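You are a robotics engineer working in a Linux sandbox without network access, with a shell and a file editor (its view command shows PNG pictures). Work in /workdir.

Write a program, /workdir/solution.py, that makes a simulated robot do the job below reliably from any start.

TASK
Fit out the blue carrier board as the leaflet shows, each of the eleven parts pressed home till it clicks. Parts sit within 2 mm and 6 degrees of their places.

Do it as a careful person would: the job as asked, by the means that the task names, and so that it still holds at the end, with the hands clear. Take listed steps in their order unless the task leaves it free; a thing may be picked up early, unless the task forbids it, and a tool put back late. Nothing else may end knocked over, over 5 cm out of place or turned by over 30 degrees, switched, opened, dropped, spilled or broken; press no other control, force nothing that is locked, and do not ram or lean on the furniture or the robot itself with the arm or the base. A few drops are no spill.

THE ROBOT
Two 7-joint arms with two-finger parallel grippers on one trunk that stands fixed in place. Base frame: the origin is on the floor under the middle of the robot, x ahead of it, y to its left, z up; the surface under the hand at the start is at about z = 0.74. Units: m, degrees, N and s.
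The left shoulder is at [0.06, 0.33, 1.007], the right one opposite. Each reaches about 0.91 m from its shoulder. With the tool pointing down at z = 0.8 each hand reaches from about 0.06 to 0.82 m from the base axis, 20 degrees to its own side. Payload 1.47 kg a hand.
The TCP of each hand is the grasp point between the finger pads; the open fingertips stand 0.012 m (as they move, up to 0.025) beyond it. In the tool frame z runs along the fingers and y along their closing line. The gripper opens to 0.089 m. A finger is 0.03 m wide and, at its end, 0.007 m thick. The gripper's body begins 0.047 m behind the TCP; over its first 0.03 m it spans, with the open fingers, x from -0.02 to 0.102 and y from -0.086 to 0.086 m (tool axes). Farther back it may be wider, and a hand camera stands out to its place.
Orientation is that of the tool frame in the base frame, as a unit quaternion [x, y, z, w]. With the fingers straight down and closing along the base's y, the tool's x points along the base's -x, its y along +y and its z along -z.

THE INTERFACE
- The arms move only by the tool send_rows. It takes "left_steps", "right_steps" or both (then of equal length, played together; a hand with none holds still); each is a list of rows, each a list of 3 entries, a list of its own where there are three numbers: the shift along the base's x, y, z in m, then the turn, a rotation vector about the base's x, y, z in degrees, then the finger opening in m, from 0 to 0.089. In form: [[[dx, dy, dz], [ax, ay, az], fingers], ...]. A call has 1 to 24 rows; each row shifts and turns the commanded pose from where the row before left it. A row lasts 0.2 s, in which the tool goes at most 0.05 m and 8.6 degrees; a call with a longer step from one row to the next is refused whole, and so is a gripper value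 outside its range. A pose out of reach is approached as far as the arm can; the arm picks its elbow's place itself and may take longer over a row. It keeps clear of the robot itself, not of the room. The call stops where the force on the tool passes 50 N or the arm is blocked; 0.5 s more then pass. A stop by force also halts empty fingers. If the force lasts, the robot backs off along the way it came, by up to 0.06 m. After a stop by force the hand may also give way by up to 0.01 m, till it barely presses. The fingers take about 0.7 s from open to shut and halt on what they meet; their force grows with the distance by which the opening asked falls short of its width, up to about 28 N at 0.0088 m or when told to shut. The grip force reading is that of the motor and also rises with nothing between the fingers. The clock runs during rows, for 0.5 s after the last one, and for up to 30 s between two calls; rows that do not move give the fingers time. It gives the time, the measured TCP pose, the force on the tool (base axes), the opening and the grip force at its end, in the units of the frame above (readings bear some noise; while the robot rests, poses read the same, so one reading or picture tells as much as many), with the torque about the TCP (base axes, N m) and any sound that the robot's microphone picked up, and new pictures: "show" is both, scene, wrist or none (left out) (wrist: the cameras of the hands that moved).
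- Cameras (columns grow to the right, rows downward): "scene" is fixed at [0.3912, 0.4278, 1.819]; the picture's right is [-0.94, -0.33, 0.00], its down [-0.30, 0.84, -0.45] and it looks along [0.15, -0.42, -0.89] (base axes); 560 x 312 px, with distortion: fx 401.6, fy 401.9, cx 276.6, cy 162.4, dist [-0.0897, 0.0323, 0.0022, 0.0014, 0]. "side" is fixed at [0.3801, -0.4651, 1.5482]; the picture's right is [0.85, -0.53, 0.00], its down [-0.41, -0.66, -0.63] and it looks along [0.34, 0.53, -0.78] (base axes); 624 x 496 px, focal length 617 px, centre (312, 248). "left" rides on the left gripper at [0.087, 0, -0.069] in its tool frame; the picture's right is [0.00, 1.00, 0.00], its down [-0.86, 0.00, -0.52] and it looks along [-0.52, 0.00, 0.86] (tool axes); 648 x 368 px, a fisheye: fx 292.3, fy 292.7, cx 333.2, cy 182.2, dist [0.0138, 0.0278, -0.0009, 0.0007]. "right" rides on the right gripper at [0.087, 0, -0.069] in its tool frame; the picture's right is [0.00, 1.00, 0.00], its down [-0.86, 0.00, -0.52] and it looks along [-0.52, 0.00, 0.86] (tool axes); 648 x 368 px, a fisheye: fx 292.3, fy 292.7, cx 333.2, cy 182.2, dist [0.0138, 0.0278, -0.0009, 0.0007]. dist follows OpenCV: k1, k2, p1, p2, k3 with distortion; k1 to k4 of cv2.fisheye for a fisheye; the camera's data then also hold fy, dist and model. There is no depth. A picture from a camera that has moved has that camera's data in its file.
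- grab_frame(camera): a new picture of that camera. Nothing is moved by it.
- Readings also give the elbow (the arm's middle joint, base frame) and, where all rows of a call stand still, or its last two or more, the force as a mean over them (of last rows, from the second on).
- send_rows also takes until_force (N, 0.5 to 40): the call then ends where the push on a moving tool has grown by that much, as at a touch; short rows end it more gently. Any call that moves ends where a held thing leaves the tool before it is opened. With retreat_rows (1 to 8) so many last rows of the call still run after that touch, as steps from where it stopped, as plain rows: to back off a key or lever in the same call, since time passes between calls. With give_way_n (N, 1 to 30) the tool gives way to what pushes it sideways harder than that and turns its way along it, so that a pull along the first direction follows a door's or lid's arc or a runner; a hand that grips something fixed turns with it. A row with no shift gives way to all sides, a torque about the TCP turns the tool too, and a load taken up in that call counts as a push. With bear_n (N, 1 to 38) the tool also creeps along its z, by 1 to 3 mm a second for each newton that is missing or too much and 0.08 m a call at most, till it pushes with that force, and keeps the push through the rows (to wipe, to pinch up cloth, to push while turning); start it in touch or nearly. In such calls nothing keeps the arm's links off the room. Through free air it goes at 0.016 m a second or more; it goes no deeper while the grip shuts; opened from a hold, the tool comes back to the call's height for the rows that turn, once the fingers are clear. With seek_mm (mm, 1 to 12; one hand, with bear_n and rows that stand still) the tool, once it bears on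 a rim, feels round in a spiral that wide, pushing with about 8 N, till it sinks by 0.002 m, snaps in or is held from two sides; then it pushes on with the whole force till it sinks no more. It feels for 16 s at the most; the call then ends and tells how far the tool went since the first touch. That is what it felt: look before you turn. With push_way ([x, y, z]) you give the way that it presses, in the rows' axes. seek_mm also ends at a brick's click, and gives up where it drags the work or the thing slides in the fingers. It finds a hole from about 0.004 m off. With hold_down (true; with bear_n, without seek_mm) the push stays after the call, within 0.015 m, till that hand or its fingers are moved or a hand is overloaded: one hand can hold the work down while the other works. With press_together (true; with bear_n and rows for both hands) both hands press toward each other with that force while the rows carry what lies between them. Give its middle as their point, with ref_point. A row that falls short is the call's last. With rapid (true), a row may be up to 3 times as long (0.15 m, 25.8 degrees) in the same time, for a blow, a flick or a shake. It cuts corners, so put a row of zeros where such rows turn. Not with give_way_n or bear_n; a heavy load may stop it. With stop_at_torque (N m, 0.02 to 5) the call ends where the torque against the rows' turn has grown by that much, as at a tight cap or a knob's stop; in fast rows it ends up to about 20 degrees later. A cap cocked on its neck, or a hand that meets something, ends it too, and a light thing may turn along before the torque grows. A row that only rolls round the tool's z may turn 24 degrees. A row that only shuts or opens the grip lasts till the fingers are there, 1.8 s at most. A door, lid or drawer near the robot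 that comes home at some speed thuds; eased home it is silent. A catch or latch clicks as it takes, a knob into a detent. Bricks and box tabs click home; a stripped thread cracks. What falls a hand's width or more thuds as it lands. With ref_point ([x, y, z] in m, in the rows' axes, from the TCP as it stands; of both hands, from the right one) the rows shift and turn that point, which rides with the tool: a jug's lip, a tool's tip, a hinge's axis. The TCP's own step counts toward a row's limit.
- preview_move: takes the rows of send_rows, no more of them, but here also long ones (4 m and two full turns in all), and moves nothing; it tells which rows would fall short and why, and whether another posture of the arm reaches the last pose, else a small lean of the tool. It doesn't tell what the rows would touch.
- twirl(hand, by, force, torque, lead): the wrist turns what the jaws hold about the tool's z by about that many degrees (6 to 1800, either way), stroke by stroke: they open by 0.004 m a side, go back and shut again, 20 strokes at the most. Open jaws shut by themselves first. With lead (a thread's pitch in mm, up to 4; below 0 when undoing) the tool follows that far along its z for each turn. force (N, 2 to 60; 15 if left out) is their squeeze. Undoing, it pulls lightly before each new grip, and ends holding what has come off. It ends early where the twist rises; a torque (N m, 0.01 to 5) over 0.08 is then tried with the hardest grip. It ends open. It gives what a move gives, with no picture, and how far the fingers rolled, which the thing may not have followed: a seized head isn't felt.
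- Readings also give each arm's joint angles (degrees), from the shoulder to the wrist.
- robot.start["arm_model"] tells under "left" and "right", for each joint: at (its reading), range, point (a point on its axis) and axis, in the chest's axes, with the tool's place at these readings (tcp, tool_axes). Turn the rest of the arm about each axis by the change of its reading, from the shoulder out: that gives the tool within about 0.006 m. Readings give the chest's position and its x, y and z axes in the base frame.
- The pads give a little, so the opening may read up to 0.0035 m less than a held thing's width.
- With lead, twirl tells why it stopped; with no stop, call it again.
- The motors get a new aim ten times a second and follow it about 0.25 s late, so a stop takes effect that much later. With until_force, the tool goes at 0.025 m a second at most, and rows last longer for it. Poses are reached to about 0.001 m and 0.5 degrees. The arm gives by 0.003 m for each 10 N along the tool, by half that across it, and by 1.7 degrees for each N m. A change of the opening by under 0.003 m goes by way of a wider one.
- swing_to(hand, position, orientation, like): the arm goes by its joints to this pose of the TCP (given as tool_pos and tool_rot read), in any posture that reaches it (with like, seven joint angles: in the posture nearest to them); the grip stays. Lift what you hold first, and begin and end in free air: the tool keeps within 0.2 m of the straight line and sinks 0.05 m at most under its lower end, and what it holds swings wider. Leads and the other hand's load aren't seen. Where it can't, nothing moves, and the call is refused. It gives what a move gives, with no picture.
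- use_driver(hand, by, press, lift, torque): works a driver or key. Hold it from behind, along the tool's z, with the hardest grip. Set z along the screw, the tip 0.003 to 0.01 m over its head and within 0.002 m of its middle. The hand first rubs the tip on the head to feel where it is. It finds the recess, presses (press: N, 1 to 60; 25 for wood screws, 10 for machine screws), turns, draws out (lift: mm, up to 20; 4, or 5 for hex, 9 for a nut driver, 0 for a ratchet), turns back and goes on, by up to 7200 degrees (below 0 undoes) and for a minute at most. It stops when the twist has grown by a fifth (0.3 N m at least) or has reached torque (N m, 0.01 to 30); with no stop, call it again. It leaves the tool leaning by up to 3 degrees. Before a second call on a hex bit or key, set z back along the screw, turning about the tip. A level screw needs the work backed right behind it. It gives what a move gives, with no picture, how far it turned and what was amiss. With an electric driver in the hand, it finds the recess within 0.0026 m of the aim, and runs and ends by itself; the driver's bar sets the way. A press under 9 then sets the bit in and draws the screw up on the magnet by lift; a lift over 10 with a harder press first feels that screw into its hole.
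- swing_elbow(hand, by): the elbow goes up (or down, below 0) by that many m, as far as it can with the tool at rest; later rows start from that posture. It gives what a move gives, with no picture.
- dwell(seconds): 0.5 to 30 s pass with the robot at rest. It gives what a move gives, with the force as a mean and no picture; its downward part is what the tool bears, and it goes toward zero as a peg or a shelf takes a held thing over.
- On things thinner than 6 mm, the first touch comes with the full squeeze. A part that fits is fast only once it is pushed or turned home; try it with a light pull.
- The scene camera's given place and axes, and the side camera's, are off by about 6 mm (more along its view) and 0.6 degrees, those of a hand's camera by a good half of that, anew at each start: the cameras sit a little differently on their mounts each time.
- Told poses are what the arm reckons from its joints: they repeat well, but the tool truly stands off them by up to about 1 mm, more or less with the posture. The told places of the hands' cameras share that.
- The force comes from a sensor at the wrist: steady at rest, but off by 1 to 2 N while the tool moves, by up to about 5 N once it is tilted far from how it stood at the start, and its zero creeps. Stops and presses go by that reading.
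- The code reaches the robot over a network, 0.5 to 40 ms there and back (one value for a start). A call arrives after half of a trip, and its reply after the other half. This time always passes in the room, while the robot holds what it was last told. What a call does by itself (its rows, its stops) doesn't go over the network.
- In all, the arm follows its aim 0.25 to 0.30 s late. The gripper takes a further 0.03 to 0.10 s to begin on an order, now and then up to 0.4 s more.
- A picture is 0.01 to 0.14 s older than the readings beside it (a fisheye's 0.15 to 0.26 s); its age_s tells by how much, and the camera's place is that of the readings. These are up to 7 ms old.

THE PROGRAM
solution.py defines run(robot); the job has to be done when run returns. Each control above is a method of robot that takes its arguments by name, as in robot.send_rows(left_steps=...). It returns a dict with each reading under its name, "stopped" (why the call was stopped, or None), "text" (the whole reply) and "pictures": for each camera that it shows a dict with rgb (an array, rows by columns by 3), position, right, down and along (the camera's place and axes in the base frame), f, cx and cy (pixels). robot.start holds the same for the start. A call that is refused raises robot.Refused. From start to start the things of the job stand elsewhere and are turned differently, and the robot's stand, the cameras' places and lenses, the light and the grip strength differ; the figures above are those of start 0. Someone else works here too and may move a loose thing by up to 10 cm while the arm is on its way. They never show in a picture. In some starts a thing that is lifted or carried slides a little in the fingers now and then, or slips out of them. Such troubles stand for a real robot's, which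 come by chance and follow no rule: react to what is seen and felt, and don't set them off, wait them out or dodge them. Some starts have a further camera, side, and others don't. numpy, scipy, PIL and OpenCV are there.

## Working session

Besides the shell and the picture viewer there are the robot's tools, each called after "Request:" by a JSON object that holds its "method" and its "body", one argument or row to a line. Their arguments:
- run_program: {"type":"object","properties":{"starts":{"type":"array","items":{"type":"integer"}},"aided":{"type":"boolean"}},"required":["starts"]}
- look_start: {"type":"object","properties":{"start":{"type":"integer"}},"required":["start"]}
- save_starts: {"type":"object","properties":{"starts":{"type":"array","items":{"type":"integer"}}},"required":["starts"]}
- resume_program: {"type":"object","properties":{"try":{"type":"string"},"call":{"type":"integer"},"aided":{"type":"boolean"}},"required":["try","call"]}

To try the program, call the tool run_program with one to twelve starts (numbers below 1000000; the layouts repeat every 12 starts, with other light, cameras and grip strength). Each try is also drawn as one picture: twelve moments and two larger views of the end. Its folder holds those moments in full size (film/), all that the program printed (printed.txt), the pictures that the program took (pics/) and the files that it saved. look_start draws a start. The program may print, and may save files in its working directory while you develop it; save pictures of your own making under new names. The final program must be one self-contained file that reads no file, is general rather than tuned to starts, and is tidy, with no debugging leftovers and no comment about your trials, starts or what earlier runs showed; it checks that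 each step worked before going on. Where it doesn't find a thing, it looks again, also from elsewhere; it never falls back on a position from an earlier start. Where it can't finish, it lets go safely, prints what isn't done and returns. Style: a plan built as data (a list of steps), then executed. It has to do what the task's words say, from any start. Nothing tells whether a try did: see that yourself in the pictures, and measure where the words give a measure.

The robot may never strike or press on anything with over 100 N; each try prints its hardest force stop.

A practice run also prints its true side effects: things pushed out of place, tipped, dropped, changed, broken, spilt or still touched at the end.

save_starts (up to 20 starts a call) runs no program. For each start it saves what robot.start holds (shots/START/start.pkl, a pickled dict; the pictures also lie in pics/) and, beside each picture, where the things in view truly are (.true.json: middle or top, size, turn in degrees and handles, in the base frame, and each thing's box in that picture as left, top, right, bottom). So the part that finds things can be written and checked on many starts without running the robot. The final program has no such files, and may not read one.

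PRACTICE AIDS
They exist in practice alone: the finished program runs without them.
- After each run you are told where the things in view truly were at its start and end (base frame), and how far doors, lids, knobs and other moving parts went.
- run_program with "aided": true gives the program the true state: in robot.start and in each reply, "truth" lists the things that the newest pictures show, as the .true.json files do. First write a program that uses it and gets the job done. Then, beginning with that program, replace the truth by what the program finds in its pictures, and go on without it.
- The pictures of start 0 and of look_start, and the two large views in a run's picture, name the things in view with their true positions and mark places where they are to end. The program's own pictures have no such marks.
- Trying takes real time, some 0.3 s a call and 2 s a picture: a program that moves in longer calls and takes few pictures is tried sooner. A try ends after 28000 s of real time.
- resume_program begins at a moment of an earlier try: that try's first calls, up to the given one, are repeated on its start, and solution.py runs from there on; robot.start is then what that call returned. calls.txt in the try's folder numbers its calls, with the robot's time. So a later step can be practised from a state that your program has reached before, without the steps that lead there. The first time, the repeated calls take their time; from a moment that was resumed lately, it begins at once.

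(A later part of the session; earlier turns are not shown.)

```bash
cd /workdir && ls && wc -l src/*.py
```

```text
__pycache__
ba0.pkl
ba0.py
build.sh
cal8.pkl
cal8b.pkl
cal_all.pkl
crops.py
d8.py
dev.py
dev_tail.py
ed.py
exp1.py
exp2.py
exp_common.py
exp_survey.py
fit1.py
g0.py
k8.py
lib0.py
p8.pkl
pics
ref
replay.py
resume.py
runs
s0.py
shots
solution.py
src
src_old1
start0
t_all.sh
t_cal.py
t_cmd.py
t_dim.py
t_find.py
t_grip.py
t_pal.py
t_ref.py
t_sheet.py
v
  205 src/10_geometry.py
   54 src/20_models.py
   79 src/25_parts.py
  249 src/30_vision.py
   89 src/35_search.py
  235 src/40_arm.py
  197 src/50_bench.py
  115 src/55_grips.py
  370 src/60_job.py
 1593 total
```

```bash
cd /workdir && cat src/10_geometry.py src/20_models.py src/25_parts.py
```

```text
"""Fits out the carrier board: finds the eleven parts, stands up those that lie, and presses each home."""
import itertools
from dataclasses import dataclass, field

import cv2
import numpy as np
from scipy import ndimage
from scipy.spatial.transform import Rotation

MM = 0.001
DEG = np.pi / 180
EX, EY, EZ = np.eye(3)


class Trouble(Exception):
    """A step did not work out as it should."""


# ---------------------------------------------------------------- poses (4 x 4 matrices)

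def spin(axis, angle):
    """The matrix of a turn about a unit axis, in radians."""
    x, y, z = axis
    cross = np.array([[0, -z, y], [z, 0, -x], [-y, x, 0]])
    return np.eye(3) + np.sin(angle) * cross + (1 - np.cos(angle)) * cross @ cross


def pose(place=(0, 0, 0), axes=None):
    T = np.eye(4)
    T[:3, 3] = place
    if axes is not None:
        T[:3, :3] = axes
    return T


def turned(axis, degrees):
    return pose(axes=spin(axis, degrees * DEG))


def inverse(T):
    return pose(-T[:3, :3].T @ T[:3, 3], T[:3, :3].T)


def carry(T, points):
    return points @ T[:3, :3].T + T[:3, 3]


def shifted(T, by):
    """The pose moved along the base axes."""
    return pose(T[:3, 3] + by, T[:3, :3])


def twist(v):
    """The pose given by a shift and a rotation vector."""
    angle = np.linalg.norm(v[3:])
    return pose(v[:3], spin(v[3:] / angle, angle) if angle > 1e-12 else None)


def nudged(T, v):
    """The pose shifted and turned about its own origin, along the outer axes."""
    return pose(T[:3, 3] + v[:3], twist(v)[:3, :3] @ T[:3, :3])


def difference(A, B):
    """The shift and rotation vector that nudge pose A into pose B."""
    return np.r_[B[:3, 3] - A[:3, 3], Rotation.from_matrix(B[:3, :3] @ A[:3, :3].T).as_rotvec()]


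def gap(A, B):
    """How far two poses are apart, in m and degrees."""
    v = difference(A, B)
    return np.linalg.norm(v[:3]), np.linalg.norm(v[3:]) / DEG


def unit(v):
    return v / (np.linalg.norm(v, axis=-1, keepdims=True) + 1e-12)


def aligned(T, pivot, direction):
    """The pose turned about a point of its own till its nearest axis lies along a direction."""
    parts = direction @ T[:3, :3]
    axis = np.abs(parts).argmax()
    normal = np.cross(T[:3, axis] * np.sign(parts[axis]), direction)
    R = spin(unit(normal), np.arcsin(np.linalg.norm(normal))) @ T[:3, :3]
    return pose(carry(T, pivot) - R @ pivot, R)


def spread(shift_mm, turn_deg):
    """Standard deviations of a pose."""
    return np.r_[np.ones(3) * shift_mm * MM, np.ones(3) * turn_deg * DEG]


# ---------------------------------------------------------------- shapes

COLOURS = {
    "table": (190, 190, 190), "pcb": (72, 93, 142), "black": (46, 46, 46), "chip": (75, 74, 74),
    "cream": (225, 218, 200), "white": (240, 245, 250), "steel": (160, 160, 160), "mirror": (200, 202, 205),
    "red": (200, 80, 70), "yellow": (225, 205, 90), "green": (85, 160, 90), "orange": (225, 145, 85),
    "blue": (85, 126, 205), "purple": (145, 98, 172), "grey": (150, 149, 148), "gold": (185, 155, 85),
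    "copper": (165, 102, 66), "wood": (207, 163, 109), "card": (66, 108, 72), "navy": (61, 82, 138),
    "finger": (35, 34, 33), "coin": (180, 180, 180), "unknown": (128, 128, 128),
}
PAINT = {name: index for index, name in enumerate(COLOURS)}
SHADES = np.log((np.array(list(COLOURS.values())) + 12) / 202.0)
TINT = unit(np.array([[2, -1, -1], [0, 1, -1]])).T


def box(x, y, z, colour):
    """A box in mm; x and y are each a (from, to) pair or a width about zero."""
    x, y = [(-a / 2, a / 2) if np.isscalar(a) else a for a in (x, y)]
    return (x[0], y[0], z[0]), (x[1], y[1], z[1]), colour


def about(middle, width):
    return middle - width / 2, middle + width / 2


class Shape:
    """Coloured boxes, with sample points on their edges and faces."""

    def __init__(self, boxes, step=1.5):
        self.low = np.array([b[0] for b in boxes]) * MM
        self.high = np.array([b[1] for b in boxes]) * MM
        self.paint = np.array([PAINT[b[2]] for b in boxes])
        self.bounds = np.array([self.low.min(0), self.high.max(0)])
        self.middle = self.bounds.mean(0)
        self.radius = np.linalg.norm(self.bounds[1] - self.middle)
        self.corners = np.array([c for a, b in zip(self.low, self.high) for c in itertools.product(*zip(a, b))])
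        if step:
            self.edges, self.ways = self._sample_edges(step * MM)
            self.faces = self._sample_faces(2 * step * MM)

    @staticmethod
    def _ticks(a, b, step):
        count = max(1, round((b - a) / step))
        return a + (np.arange(count) + 0.5) * (b - a) / count

    def _sample_edges(self, step):
        points, ways = [], []
        for low, high in zip(self.low, self.high):
            for axis in np.flatnonzero(high - low > step):
                spans = list(zip(low, high))
                spans[axis] = self._ticks(low[axis], high[axis], step)
                new = list(itertools.product(*spans))
                points += new
                ways += [np.eye(3)[axis]] * len(new)
        return np.array(points), np.array(ways)

    def _sample_faces(self, step):
        points = []
        for low, high in zip(self.low, self.high):
            for axis in range(3):
                spans = [self._ticks(a, b, step) for a, b in zip(low, high)]
                spans[axis] = (low[axis], high[axis])
                points += itertools.product(*spans)
        return np.array(points)

    def hit(self, eye, rays):
        """Distance, paint and face axis where unit rays first meet the shape."""
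        scale = 1 / np.where(np.abs(rays) < 1e-9, 1e-9, rays)
        entry, near, far = [], -np.inf, np.inf
        for axis in range(3):
            a = np.outer(scale[:, axis], self.low[:, axis] - eye[axis])
            b = np.outer(scale[:, axis], self.high[:, axis] - eye[axis])
            entry.append(np.minimum(a, b))
            near, far = np.maximum(near, entry[-1]), np.minimum(far, np.maximum(a, b))
        near[(near > far) | (near < 0)] = np.inf
        rows, first = np.arange(len(rays)), near.argmin(1)
        return near[rows, first], self.paint[first], np.argmax([e[rows, first] for e in entry], 0)

    def headroom(self, points, way):
        """How far points can go along a way till the first enters the shape; below zero if it has gone too far."""
        scale = 1 / np.where(np.abs(way) < 1e-9, 1e-9, way)
        near, far = -np.inf, np.inf
        for axis in range(3):
            a, b = (np.subtract.outer(side[:, axis], points[:, axis]) * scale[axis] for side in (self.low, self.high))
            near, far = np.maximum(near, np.minimum(a, b)), np.minimum(far, np.maximum(a, b))
        return near[near < far].min(initial=np.inf)

    def clearance(self, points):
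        """The distance of each point from the shape; below zero inside it."""
        out = np.maximum(self.low - points[:, None], points[:, None] - self.high)
        return (np.linalg.norm(np.maximum(out, 0), axis=2) + np.minimum(out.max(2), 0)).min(1)


def within_reach(shape, T, point, reach):
    return np.linalg.norm(carry(T, shape.middle) - point) < shape.radius + reach


def trace(scene, eye, points):
    """Distance, paint and a face tag of what is seen toward each point; a scene lists (shape, pose)."""
    rays = unit(points - eye)
    depth = np.full(len(rays), np.inf)
    paint, tag = np.full(len(rays), PAINT["table"]), np.full(len(rays), -1)
    for index, (shape, T) in enumerate(scene):
        to_middle = carry(T, shape.middle) - eye
        near = np.flatnonzero(to_middle @ to_middle - (rays @ to_middle) ** 2 < shape.radius ** 2)
        if len(near):
            distance, colour, axis = shape.hit(carry(inverse(T), eye), rays[near] @ T[:3, :3])
            first = distance < depth[near]
            near = near[first]
            depth[near], paint[near], tag[near] = distance[first], colour[first], (index * 3 + axis)[first]
    return depth, paint, tag


# ---------------------------------------------------------------- the hand

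CAMERA = pose((0.087, 0, -0.069), np.array([[0, 1, 0], [-0.8562, 0, -0.5166], [-0.5166, 0, 0.8562]]).T)
DOWN = np.diag([-1.0, 1.0, -1.0])
PALM = [box((-25, 35), 106, (-170, -45), "unknown"), box((-58, -25), 80, (-170, -78), "unknown"),
        box((35, 102), 64, (-110, -47), "unknown")]


def tip_length(opening):
    """How far the fingertips stand beyond the TCP; they swing on an arc."""
    return np.sqrt(0.0544 ** 2 - (opening / 2 - 0.009) ** 2) - 0.029


def finger_boxes(opening):
    tip, half = tip_length(opening) / MM, opening / 2 / MM
    boxes = []
    for sign in (-1, 1):
        def span(a, b):
            return sorted((sign * (half + a), sign * (half + b)))
        boxes += [box(28.4, span(0, 1.5), (tip - 37.6, tip), "finger"),
                  box(30, span(1.5, 7.7), (tip - 38, tip), "finger"),
                  box(19, span(7.7, 12.8), (tip - 38, tip - 8), "finger"),
                  box(32, span(1, 20), (tip - 56, tip - 37), "unknown"),
                  box(32, span(max(-8, 6 - half), 42), (tip - 80, tip - 49), "unknown")]
    return boxes


# ---------------------------------------------------------------- the bench

def board_boxes():
    boxes = [box(229, 171, (-1.6, 0), "pcb")]
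    for y in (60, 20, -20, -60):
        boxes += [box(about(70, 72), about(y, 9.4), (0, 9), "black"), box(about(-8, 12.4), about(y, 12.4), (0, 0.05), "chip")]
    boxes += [box(about(-84, 45.2), about(60, 9.8), (0, 9.5), "cream"), box(about(-92, 24), about(20, 17), (0, 10.3), "black"),
              box(about(-92, 21.8), about(-20, 8), (0, 10.3), "black"), box(about(-92, 21.8), about(-60, 8), (0, 10.3), "black"),
              box(about(-47, 23.2), about(-20, 8.6), (0, 8.4), "cream"), box(about(-47, 13.7), about(-60, 7.4), (0, 9.4), "steel"),
              box(about(-50, 23.8), about(26, 23.8), (0, 1.5), "mirror"),
              box((-67.5, -65.2), about(26, 35), (0, 3.5), "black"), box((-34.8, -32.5), about(26, 35), (0, 3.5), "black"),
              box(about(-50, 35), (8.5, 10.8), (0, 3.5), "black"), box(about(-50, 35), (41.2, 43.5), (0, 3.5), "black"),
              box(229, (85.5, 91.4), (-20, 0.2), "steel"), box(229, (-91.4, -85.5), (-20, 0.2), "steel"),
              box(229, (91, 103), (-20, -18), "steel"), box(229, (-103, -91), (-20, -18), "steel")]
    return boxes


TABLE_HEIGHT, BOARD_HEIGHT, HOLDER_HEIGHT = 0.74, 0.02, 0.014
BOARD = Shape(board_boxes(), 3)
UNDER_BOARD = Shape([box(210, 171, (-25, 0), "unknown")], 0)
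HOLDERS = {Shape([box(length, 72, (0, HOLDER_HEIGHT / MM), "wood")], 3): slots
           for length, slots in ((275, (-92, -2.5, 2.5, 92)), (140, (-40, 40)))}
LEAFLET = Shape([box((0, 3), 420, (0, 14), "white"), box((0, 3), (-210, -203), (14, 90), "white"), box((0, 3), (203, 210), (14, 90), "white"),
                 box((0, 3), 406, (14, 90), "unknown"), box((0, 3), 420, (90, 300), "unknown")], 5)
CASE = Shape([box(93, 34, (0, 82), "cream")], 3)


# ---------------------------------------------------------------- the parts
# Each is drawn as it sits on the board: the origin is in the middle of its shoulder, and its contacts point down.

def module_boxes(colour):
    return ([box((-32.7, 33), 8, (0, 35.6), colour), box((-32.5, -23.8), 8, (35.6, 40), "white"),
             box((-31, -14.5), 1.6, (-7, 0), "gold"), box((-11.5, 31), 1.6, (-7, 0), "gold")]
            + [box(about(31.2 - 6.23 * k, 3.4), 8, (35.6, 40), colour) for k in range(9)])


def fuse_boxes(colour):
    return [box(18.3, 5, (0, 12.5), colour), box(19.2, 6, (12.5, 15), colour),
            box((-7.4, -1.9), 1.4, (-6.7, 0), "mirror"), box((1.9, 7.4), 1.4, (-6.7, 0), "mirror")]


def cooler_boxes():
    return [box(30, 30, (0, 3), "copper")] + [box(about(3.57 * k, 1.4), 30, (3, 18), "copper") for k in range(-4, 5)]


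def relay_boxes():
    return [box(22.6, 15.6, (0, 25.9), "grey"), box((-8.2, -1.8), 1.6, (-7, 0), "gold"), box((4.4, 8.1), 1.6, (-7, 0), "gold")]


def power_boxes():
    return [box(42, 1.6, (3, 30), "card"), box(42, 10, (0, 4), "chip"), box(40, (0.8, 5), (4, 29.5), "mirror"),
            box((-17.5, 5.5), 1.6, (-7, 0), "gold"), box((9.5, 17.5), 1.6, (-7, 0), "gold"),
            box((3.8, 18.2), (-6.5, -0.8), (9, 25), "grey")] + [box(about(x, 4), (-5.2, -0.8), (4, 26), "navy") for x in (-16.7, -9.7, -2.7)]


def clock_boxes():
    return [box(26, 1.6, (3, 28), "card"), box(26, 6, (0, 3), "black"), box(23.6, (0.8, 3), (3, 27), "black"),
            box(19, (-3.8, -0.8), (9, 23), "coin"), box(12, (-3.8, -0.8), (6, 26), "coin"),
            box((-8, 1.5), 1.6, (-6, 0), "gold"), box((3.5, 8), 1.6, (-6, 0), "gold")]


def radio_boxes():
    return [box(15.6, 7.7, (0, 31.8), "purple"), box(8, 2.4, (-7, 0), "mirror")]


@dataclass(eq=False)
class Part:
    """A part, its seat on the board, and how far above its shoulder the fingertips end when they fit it."""
    name: str
    shape: Shape
    seat: np.ndarray
    tips: float
    slotted: bool = False
    reversible: bool = False
    stances: tuple = (0, 1)
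    pose: np.ndarray = None
    last: np.ndarray = None
    home: bool = False

    def __post_init__(self):
        low, high = np.maximum(self.shape.bounds[0], [-1, -1, 0]), self.shape.bounds[1]
        self.body = Shape([(low / MM, high / MM, "unknown")], 0)
        ticks = [np.arange(a + 0.5 * MM, b, MM) for a, b in zip(low, high)]
        self.sections = [np.array(list(itertools.product(*ticks[:k], [self.body.middle[k]], *ticks[k + 1:]))) for k in range(3)]

    def alike(self, T):
        """The poses that come to the same as this one."""
        return [T, T @ turned(EZ, 180)] if self.reversible else [T]


def make_parts():
    def part(name, boxes, seat, tips, **kind):
        return Part(name, Shape(boxes, 1.0), pose(np.array(seat) * MM), tips * MM, **kind)

    parts = [part(f"{colour} module", module_boxes(colour), (70, y, 10.1), 15, slotted=True)
             for colour, y in (("red", 60), ("yellow", 20), ("green", -20), ("orange", -60))]
    parts += [part("cooler", cooler_boxes(), (-50, 26, 1.5), 7, reversible=True, stances=(2,)),
              part("radio", radio_boxes(), (-47, -60, 9.4), 15, slotted=True, reversible=True),
              part("clock", clock_boxes(), (-47, -20, 8.4), 11, slotted=True),
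              part("relay", relay_boxes(), (-92, 20, 10.2), 13),
              part("power module", power_boxes(), (-84, 60, 9.3), 14),
              part("blue fuse", fuse_boxes("blue"), (-92, -60, 10.2), 7.5, reversible=True),
              part("red fuse", fuse_boxes("red"), (-92, -20, 10.2), 7.5, reversible=True)]
    return {p.name: p for p in parts}
```

```bash
cd /workdir && cat src/40_arm.py
```

```text
# ---------------------------------------------------------------- the arms

JOINT_STIFFNESS = np.array([1500, 1500, 1000, 1000, 1000, 800, 800])
WIDE_OPEN, HOVER, CLEAR_HEIGHT = 0.089, 0.055, TABLE_HEIGHT + 0.095


class Linkage:
    """Forward and closed-form inverse kinematics of one arm, whose joints turn about z and y in turn."""

    def __init__(self, start, side):
        model = start["arm_model"][side]
        self.limits = np.radians(model["range"])
        T, points, axes = pose(start["chest position"]), [], []
        for point, axis, angle in zip(np.array(model["point"]), unit(np.array(model["axis"])), np.radians(model["at"])):
            points.append(carry(T, point))
            axes.append(T[:3, :3] @ axis)
            T = T @ pose(point, spin(axis, -angle)) @ pose(-point)
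        tool = T @ pose(model["tcp"], np.array(model["tool_axes"]).T)
        self.signs = np.round(np.sum(axes, 1))
        self.shoulder, self.rest = points[0], np.round(tool[:3, :3])
        self.upper, self.fore, self.hand = (v * [1, 0, 1] for v in (
            points[3] - points[0], points[4] - points[3], tool[:3, 3] - points[4]))
        self.span = np.linalg.norm(self.upper) + np.linalg.norm(self.fore)

    def tool(self, joints):
        R, place = np.eye(3), self.shoulder
        for index, angle in enumerate(joints * self.signs):
            R = R @ spin(EY if index % 2 else EZ, angle)
            place = place + R @ {2: self.upper, 3: self.fore, 5: self.hand}.get(index, np.zeros(3))
        return pose(place, R @ self.rest)

    def postures(self, T, slack=0.006):
        """Joint angles that reach the pose with some slack, and how awkward each set is."""
        def turns(axes, *angles):
            return Rotation.from_euler(axes, np.column_stack(angles)).as_matrix()

        def pitch(v):
            return np.arctan2(v[..., 0], v[..., 2])

        roll = np.tile(np.arange(-168, 169, 3) * DEG, 2)
        flipped = np.arange(len(roll)) >= len(roll) // 2
        wrist_axes = T[:3, :3] @ self.rest.T @ turns("Z", -roll)
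        reach = T[:3, 3] - wrist_axes @ self.hand - self.shoulder
        length = np.linalg.norm(reach, axis=1)
        upper, fore = np.linalg.norm(self.upper), np.linalg.norm(self.fore)
        elbow = (np.arccos(((length ** 2 - upper ** 2 - fore ** 2) / (2 * upper * fore)).clip(-1, 1))
                 + pitch(self.upper) - pitch(self.fore))
        in_fore = turns("Y", -elbow) @ self.upper + self.fore
        in_wrist = np.einsum("nij,ni->nj", wrist_axes, reach)
        sine = -in_wrist[:, 1] / in_fore[:, 0]
        forearm = np.arcsin(sine.clip(-1, 1))
        forearm = np.where(flipped, np.copysign(np.pi, forearm) - forearm, forearm)
        wrist = np.arctan2(np.cos(forearm) * in_fore[:, 0], in_fore[:, 2]) - pitch(in_wrist)
        wrist = (wrist + np.pi) % (2 * np.pi) - np.pi
        R = wrist_axes @ turns("YZY", -wrist, -forearm, -elbow)
        first = np.column_stack([np.arctan2(R[:, 1, 2], R[:, 0, 2]), np.arccos(R[:, 2, 2].clip(-1, 1)),
                                 np.arctan2(R[:, 2, 1], -R[:, 2, 0])])
        back = np.abs(first[:, 2]) > np.pi / 2
        first[back] = first[back] * [1, -1, 1] - np.copysign(np.pi, first[back]) * [1, 0, 1]
        joints = np.column_stack([first, elbow, forearm, wrist, roll]) * self.signs
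        room = np.minimum(joints - self.limits[:, 0], self.limits[:, 1] - joints).min(1)
        good = (length < self.span - slack) & (np.abs(sine) < 1) & (room > 6 * DEG)
        awkward = (0.5 * first[:, 2] ** 2 + 0.3 * forearm ** 2 + 0.3 * (first[:, 0] - np.arctan2(reach[:, 1], reach[:, 0])) ** 2
                   + 5 * (0.45 - room).clip(0) + 20 * (0.03 - (R @ self.upper)[:, 2]).clip(0)
                   + 20 * (-0.12 - reach[:, 2]).clip(0) + 20 * (length - self.span + 0.03).clip(0))
        return joints[good], awkward[good]

    def posture(self, T, near, pull=0.15):
        """The best joint angles for the pose, drawn toward some others, and their cost; or None."""
        joints, awkward = self.postures(T)
        if not len(joints):
            return None
        cost = awkward + pull * np.linalg.norm(joints - near, axis=1)
        return joints[cost.argmin()], cost.min()

    def give(self, joints):
        """How the tool shifts and turns for each newton and newton metre on it."""
        T = self.tool(joints)
        slopes = np.column_stack([difference(T, self.tool(joints + 1e-5 * e)) / 1e-5 for e in np.eye(7)])
        return slopes / JOINT_STIFFNESS @ slopes.T


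def between(A, B, step=0.04, turn=8.0):
    """The poses after A on the straight way to B."""
    length, angle = gap(A, B)
    count = int(max(1, np.ceil(length / step), np.ceil(angle / turn)))
    return [nudged(A, difference(A, B) * k / count) for k in range(1, count + 1)]


def aimed(place, yaw=0.0, lean=0.0):
    """A tool pose pointing down, turned by yaw, with its tips leant away from the robot."""
    return pose(place, spin(-EY, lean * DEG) @ spin(EZ, yaw * DEG) @ DOWN)


class Arm:
    """One arm: what it reads and holds, and its plain moves."""

    def __init__(self, robot, side):
        self.robot, self.side, self.sign = robot, side, 1 if side == "left" else -1
        self.linkage, self.lens = Linkage(robot.start, side), Lens()
        self.offsets, self.asked, self.heard = [np.zeros(3)], WIDE_OPEN, []
        self.part, self.held, self.grip = None, None, None
        self.note(robot.start)
        self.aim = self.reading

    def note(self, reply):
        self.reading = pose(reply[f"{self.side}_tool_pos"], Rotation.from_quat(reply[f"{self.side}_tool_rot"]).as_matrix())
        self.opening = reply[f"{self.side}_grip_width"]
        self.force = np.array(reply[f"{self.side}_wrist_force"])
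        self.joints = np.radians(reply[f"{self.side}_joint angles"])
        self.heard += [line for line in reply["text"].splitlines() if line.startswith("heard")]
        if reply["stopped"]:
            self.aim = self.reading
        return reply["stopped"]

    def common(self, T):
        """A pose of the arm's own reckoning in the common frame."""
        return self.lens.frame @ shifted(T, np.mean(self.offsets[-12:], 0))

    def own(self, T):
        return shifted(inverse(self.lens.frame) @ T, -np.mean(self.offsets[-12:], 0))

    @property
    def tool(self):
        return self.common(self.reading)

    def send(self, steps, **options):
        """Plays rows of shift and turn; returns why they were stopped, if they were."""
        for first in range(0, len(steps), 24):
            rows = []
            for v in steps[first:first + 24]:
                self.aim = nudged(self.aim, v)
                rows.append([v[:3].tolist(), (v[3:] / DEG).tolist(), float(self.asked)])
            stopped = self.note(self.robot.send_rows(**{f"{self.side}_steps": rows}, **options))
            if stopped:
                return stopped
        return None

    def follow(self, path, **options):
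        path = [self.aim] + [self.own(T) for T in path]
        return self.send([difference(a, b) for a, b in zip(path, path[1:])], **options)

    def move(self, *goals, step=0.04):
        """Goes straight through each goal in turn, in free air."""
        path = [self.tool]
        for goal in goals:
            if np.any(np.array(gap(path[-1], goal)) > (0.2 * MM, 0.2)):
                path += between(path[-1], goal, step)
        stopped = self.follow(path[1:])
        if np.any(np.array(gap(self.aim, self.reading)) > (2.5 * MM, 1.5)):
            self.aim = self.reading
        if stopped:
            raise Trouble(f"the {self.side} arm was stopped: {stopped}")

    def feel(self, goal, slow=0.008):
        """Goes to the goal till it touches something, and over the last stretch gently; tells whether it touched."""
        length = gap(self.tool, goal)[0]
        near = nudged(goal, difference(goal, self.tool) * min(1.0, slow / length))
        path = between(self.tool, near, 0.005, 3) if length > slow else []
        return self.follow(path + between(near, goal, 0.002, 3), until_force=3.5) is not None

    def fingers(self, opening):
        self.asked = min(opening, WIDE_OPEN)
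        self.send([np.zeros(6)])

    def rest(self, seconds=0.5):
        self.note(self.robot.dwell(seconds=seconds))

    def look(self):
        if self.part is None and abs(self.asked - self.opening) > 2 * MM:
            self.fingers(self.asked)
        self.rest()
        view = View(self.robot.grab_frame(camera=self.side)["pictures"][self.side], self.opening, self.lens)
        self.offsets.append((view.told @ inverse(CAMERA) - self.reading)[:3, 3])
        return view

    def effort(self, T, way=EZ):
        """How awkward it is to come to a pose along a way; infinite where that cannot be done."""
        there = self.linkage.posture(T, self.joints, 0.0)
        before = there and self.linkage.posture(shifted(T, way * HOVER), there[0], 3.0)
        return there[1] if before and np.abs(before[0] - there[0]).max() < 45 * DEG else np.inf

    def hand(self, step=0):
        return Shape(finger_boxes(self.opening) + PALM, step)

    def lowest(self, poses):
        """The lowest point of the hand and of what it holds, over some poses."""
        corners = self.hand().corners
        if self.part:
            corners = np.r_[corners, carry(self.held, self.part.shape.corners)]
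        return min(carry(T, corners)[:, 2].min() for T in poses)

    def raised(self, T, extra=0.0):
        """The pose lifted clear of the bench, and drawn toward the shoulder as far as that needs."""
        T = shifted(T, EZ * max(0.0, CLEAR_HEIGHT + extra - self.lowest([T])))
        inward = unit((self.linkage.shoulder - T[:3, 3]) * [1, 1, 0])
        for back in np.arange(0, 0.1, 0.01):
            if len(self.linkage.postures(shifted(T, inward * back))[0]):
                return shifted(T, inward * back)
        return T

    def swing(self, goal, joints):
        goal = self.own(goal)
        try:
            stopped = self.note(self.robot.swing_to(hand=self.side, position=goal[:3, 3].tolist(), like=(joints / DEG).tolist(),
                                                    orientation=Rotation.from_matrix(goal[:3, :3]).as_quat().tolist()))
        except self.robot.Refused as refusal:
            stopped = refusal
        if stopped:
            raise Trouble(f"the {self.side} arm could not swing: {stopped}")
        self.aim = goal

    def travel(self, goal):
        """Goes up, across and down to a goal; by a swing where the arm's posture has to change much."""
        posture = self.linkage.posture(goal, self.joints)
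        if not posture:
            raise Trouble(f"the {self.side} arm cannot reach {goal[:3, 3].round(2)}")
        if np.abs(posture[0] - self.joints).max() < 60 * DEG:
            close = np.all(np.array(gap(self.tool, goal)) < (0.02, 10))
            self.move(*([] if close else [self.raised(self.tool), self.raised(goal)]), goal)
            if np.all(np.array(gap(self.tool, goal)) < (0.005, 2)):
                return
        for extra in (0.01, 0.04, 0.08, 0.12):
            tops = [self.raised(T, extra) for T in (self.tool, goal)]
            ends = [shifted(T, EX * min(0.0, 0.66 - T[0, 3])) for T in tops]
            joints = [(self.linkage.posture(T, near, 3.0) or [near])[0] for T, near in zip(ends, (self.joints, posture[0]))]
            if self.lowest(map(self.linkage.tool, np.linspace(*joints, 12))) > CLEAR_HEIGHT:
                break
        if gap(self.tool, ends[0])[0] > 3 * MM:
            self.move(tops[0], ends[0])
        self.swing(ends[1], joints[1])
        if gap(ends[1], goal)[0] > 0.1 * MM:
            self.move(tops[1], goal)
```

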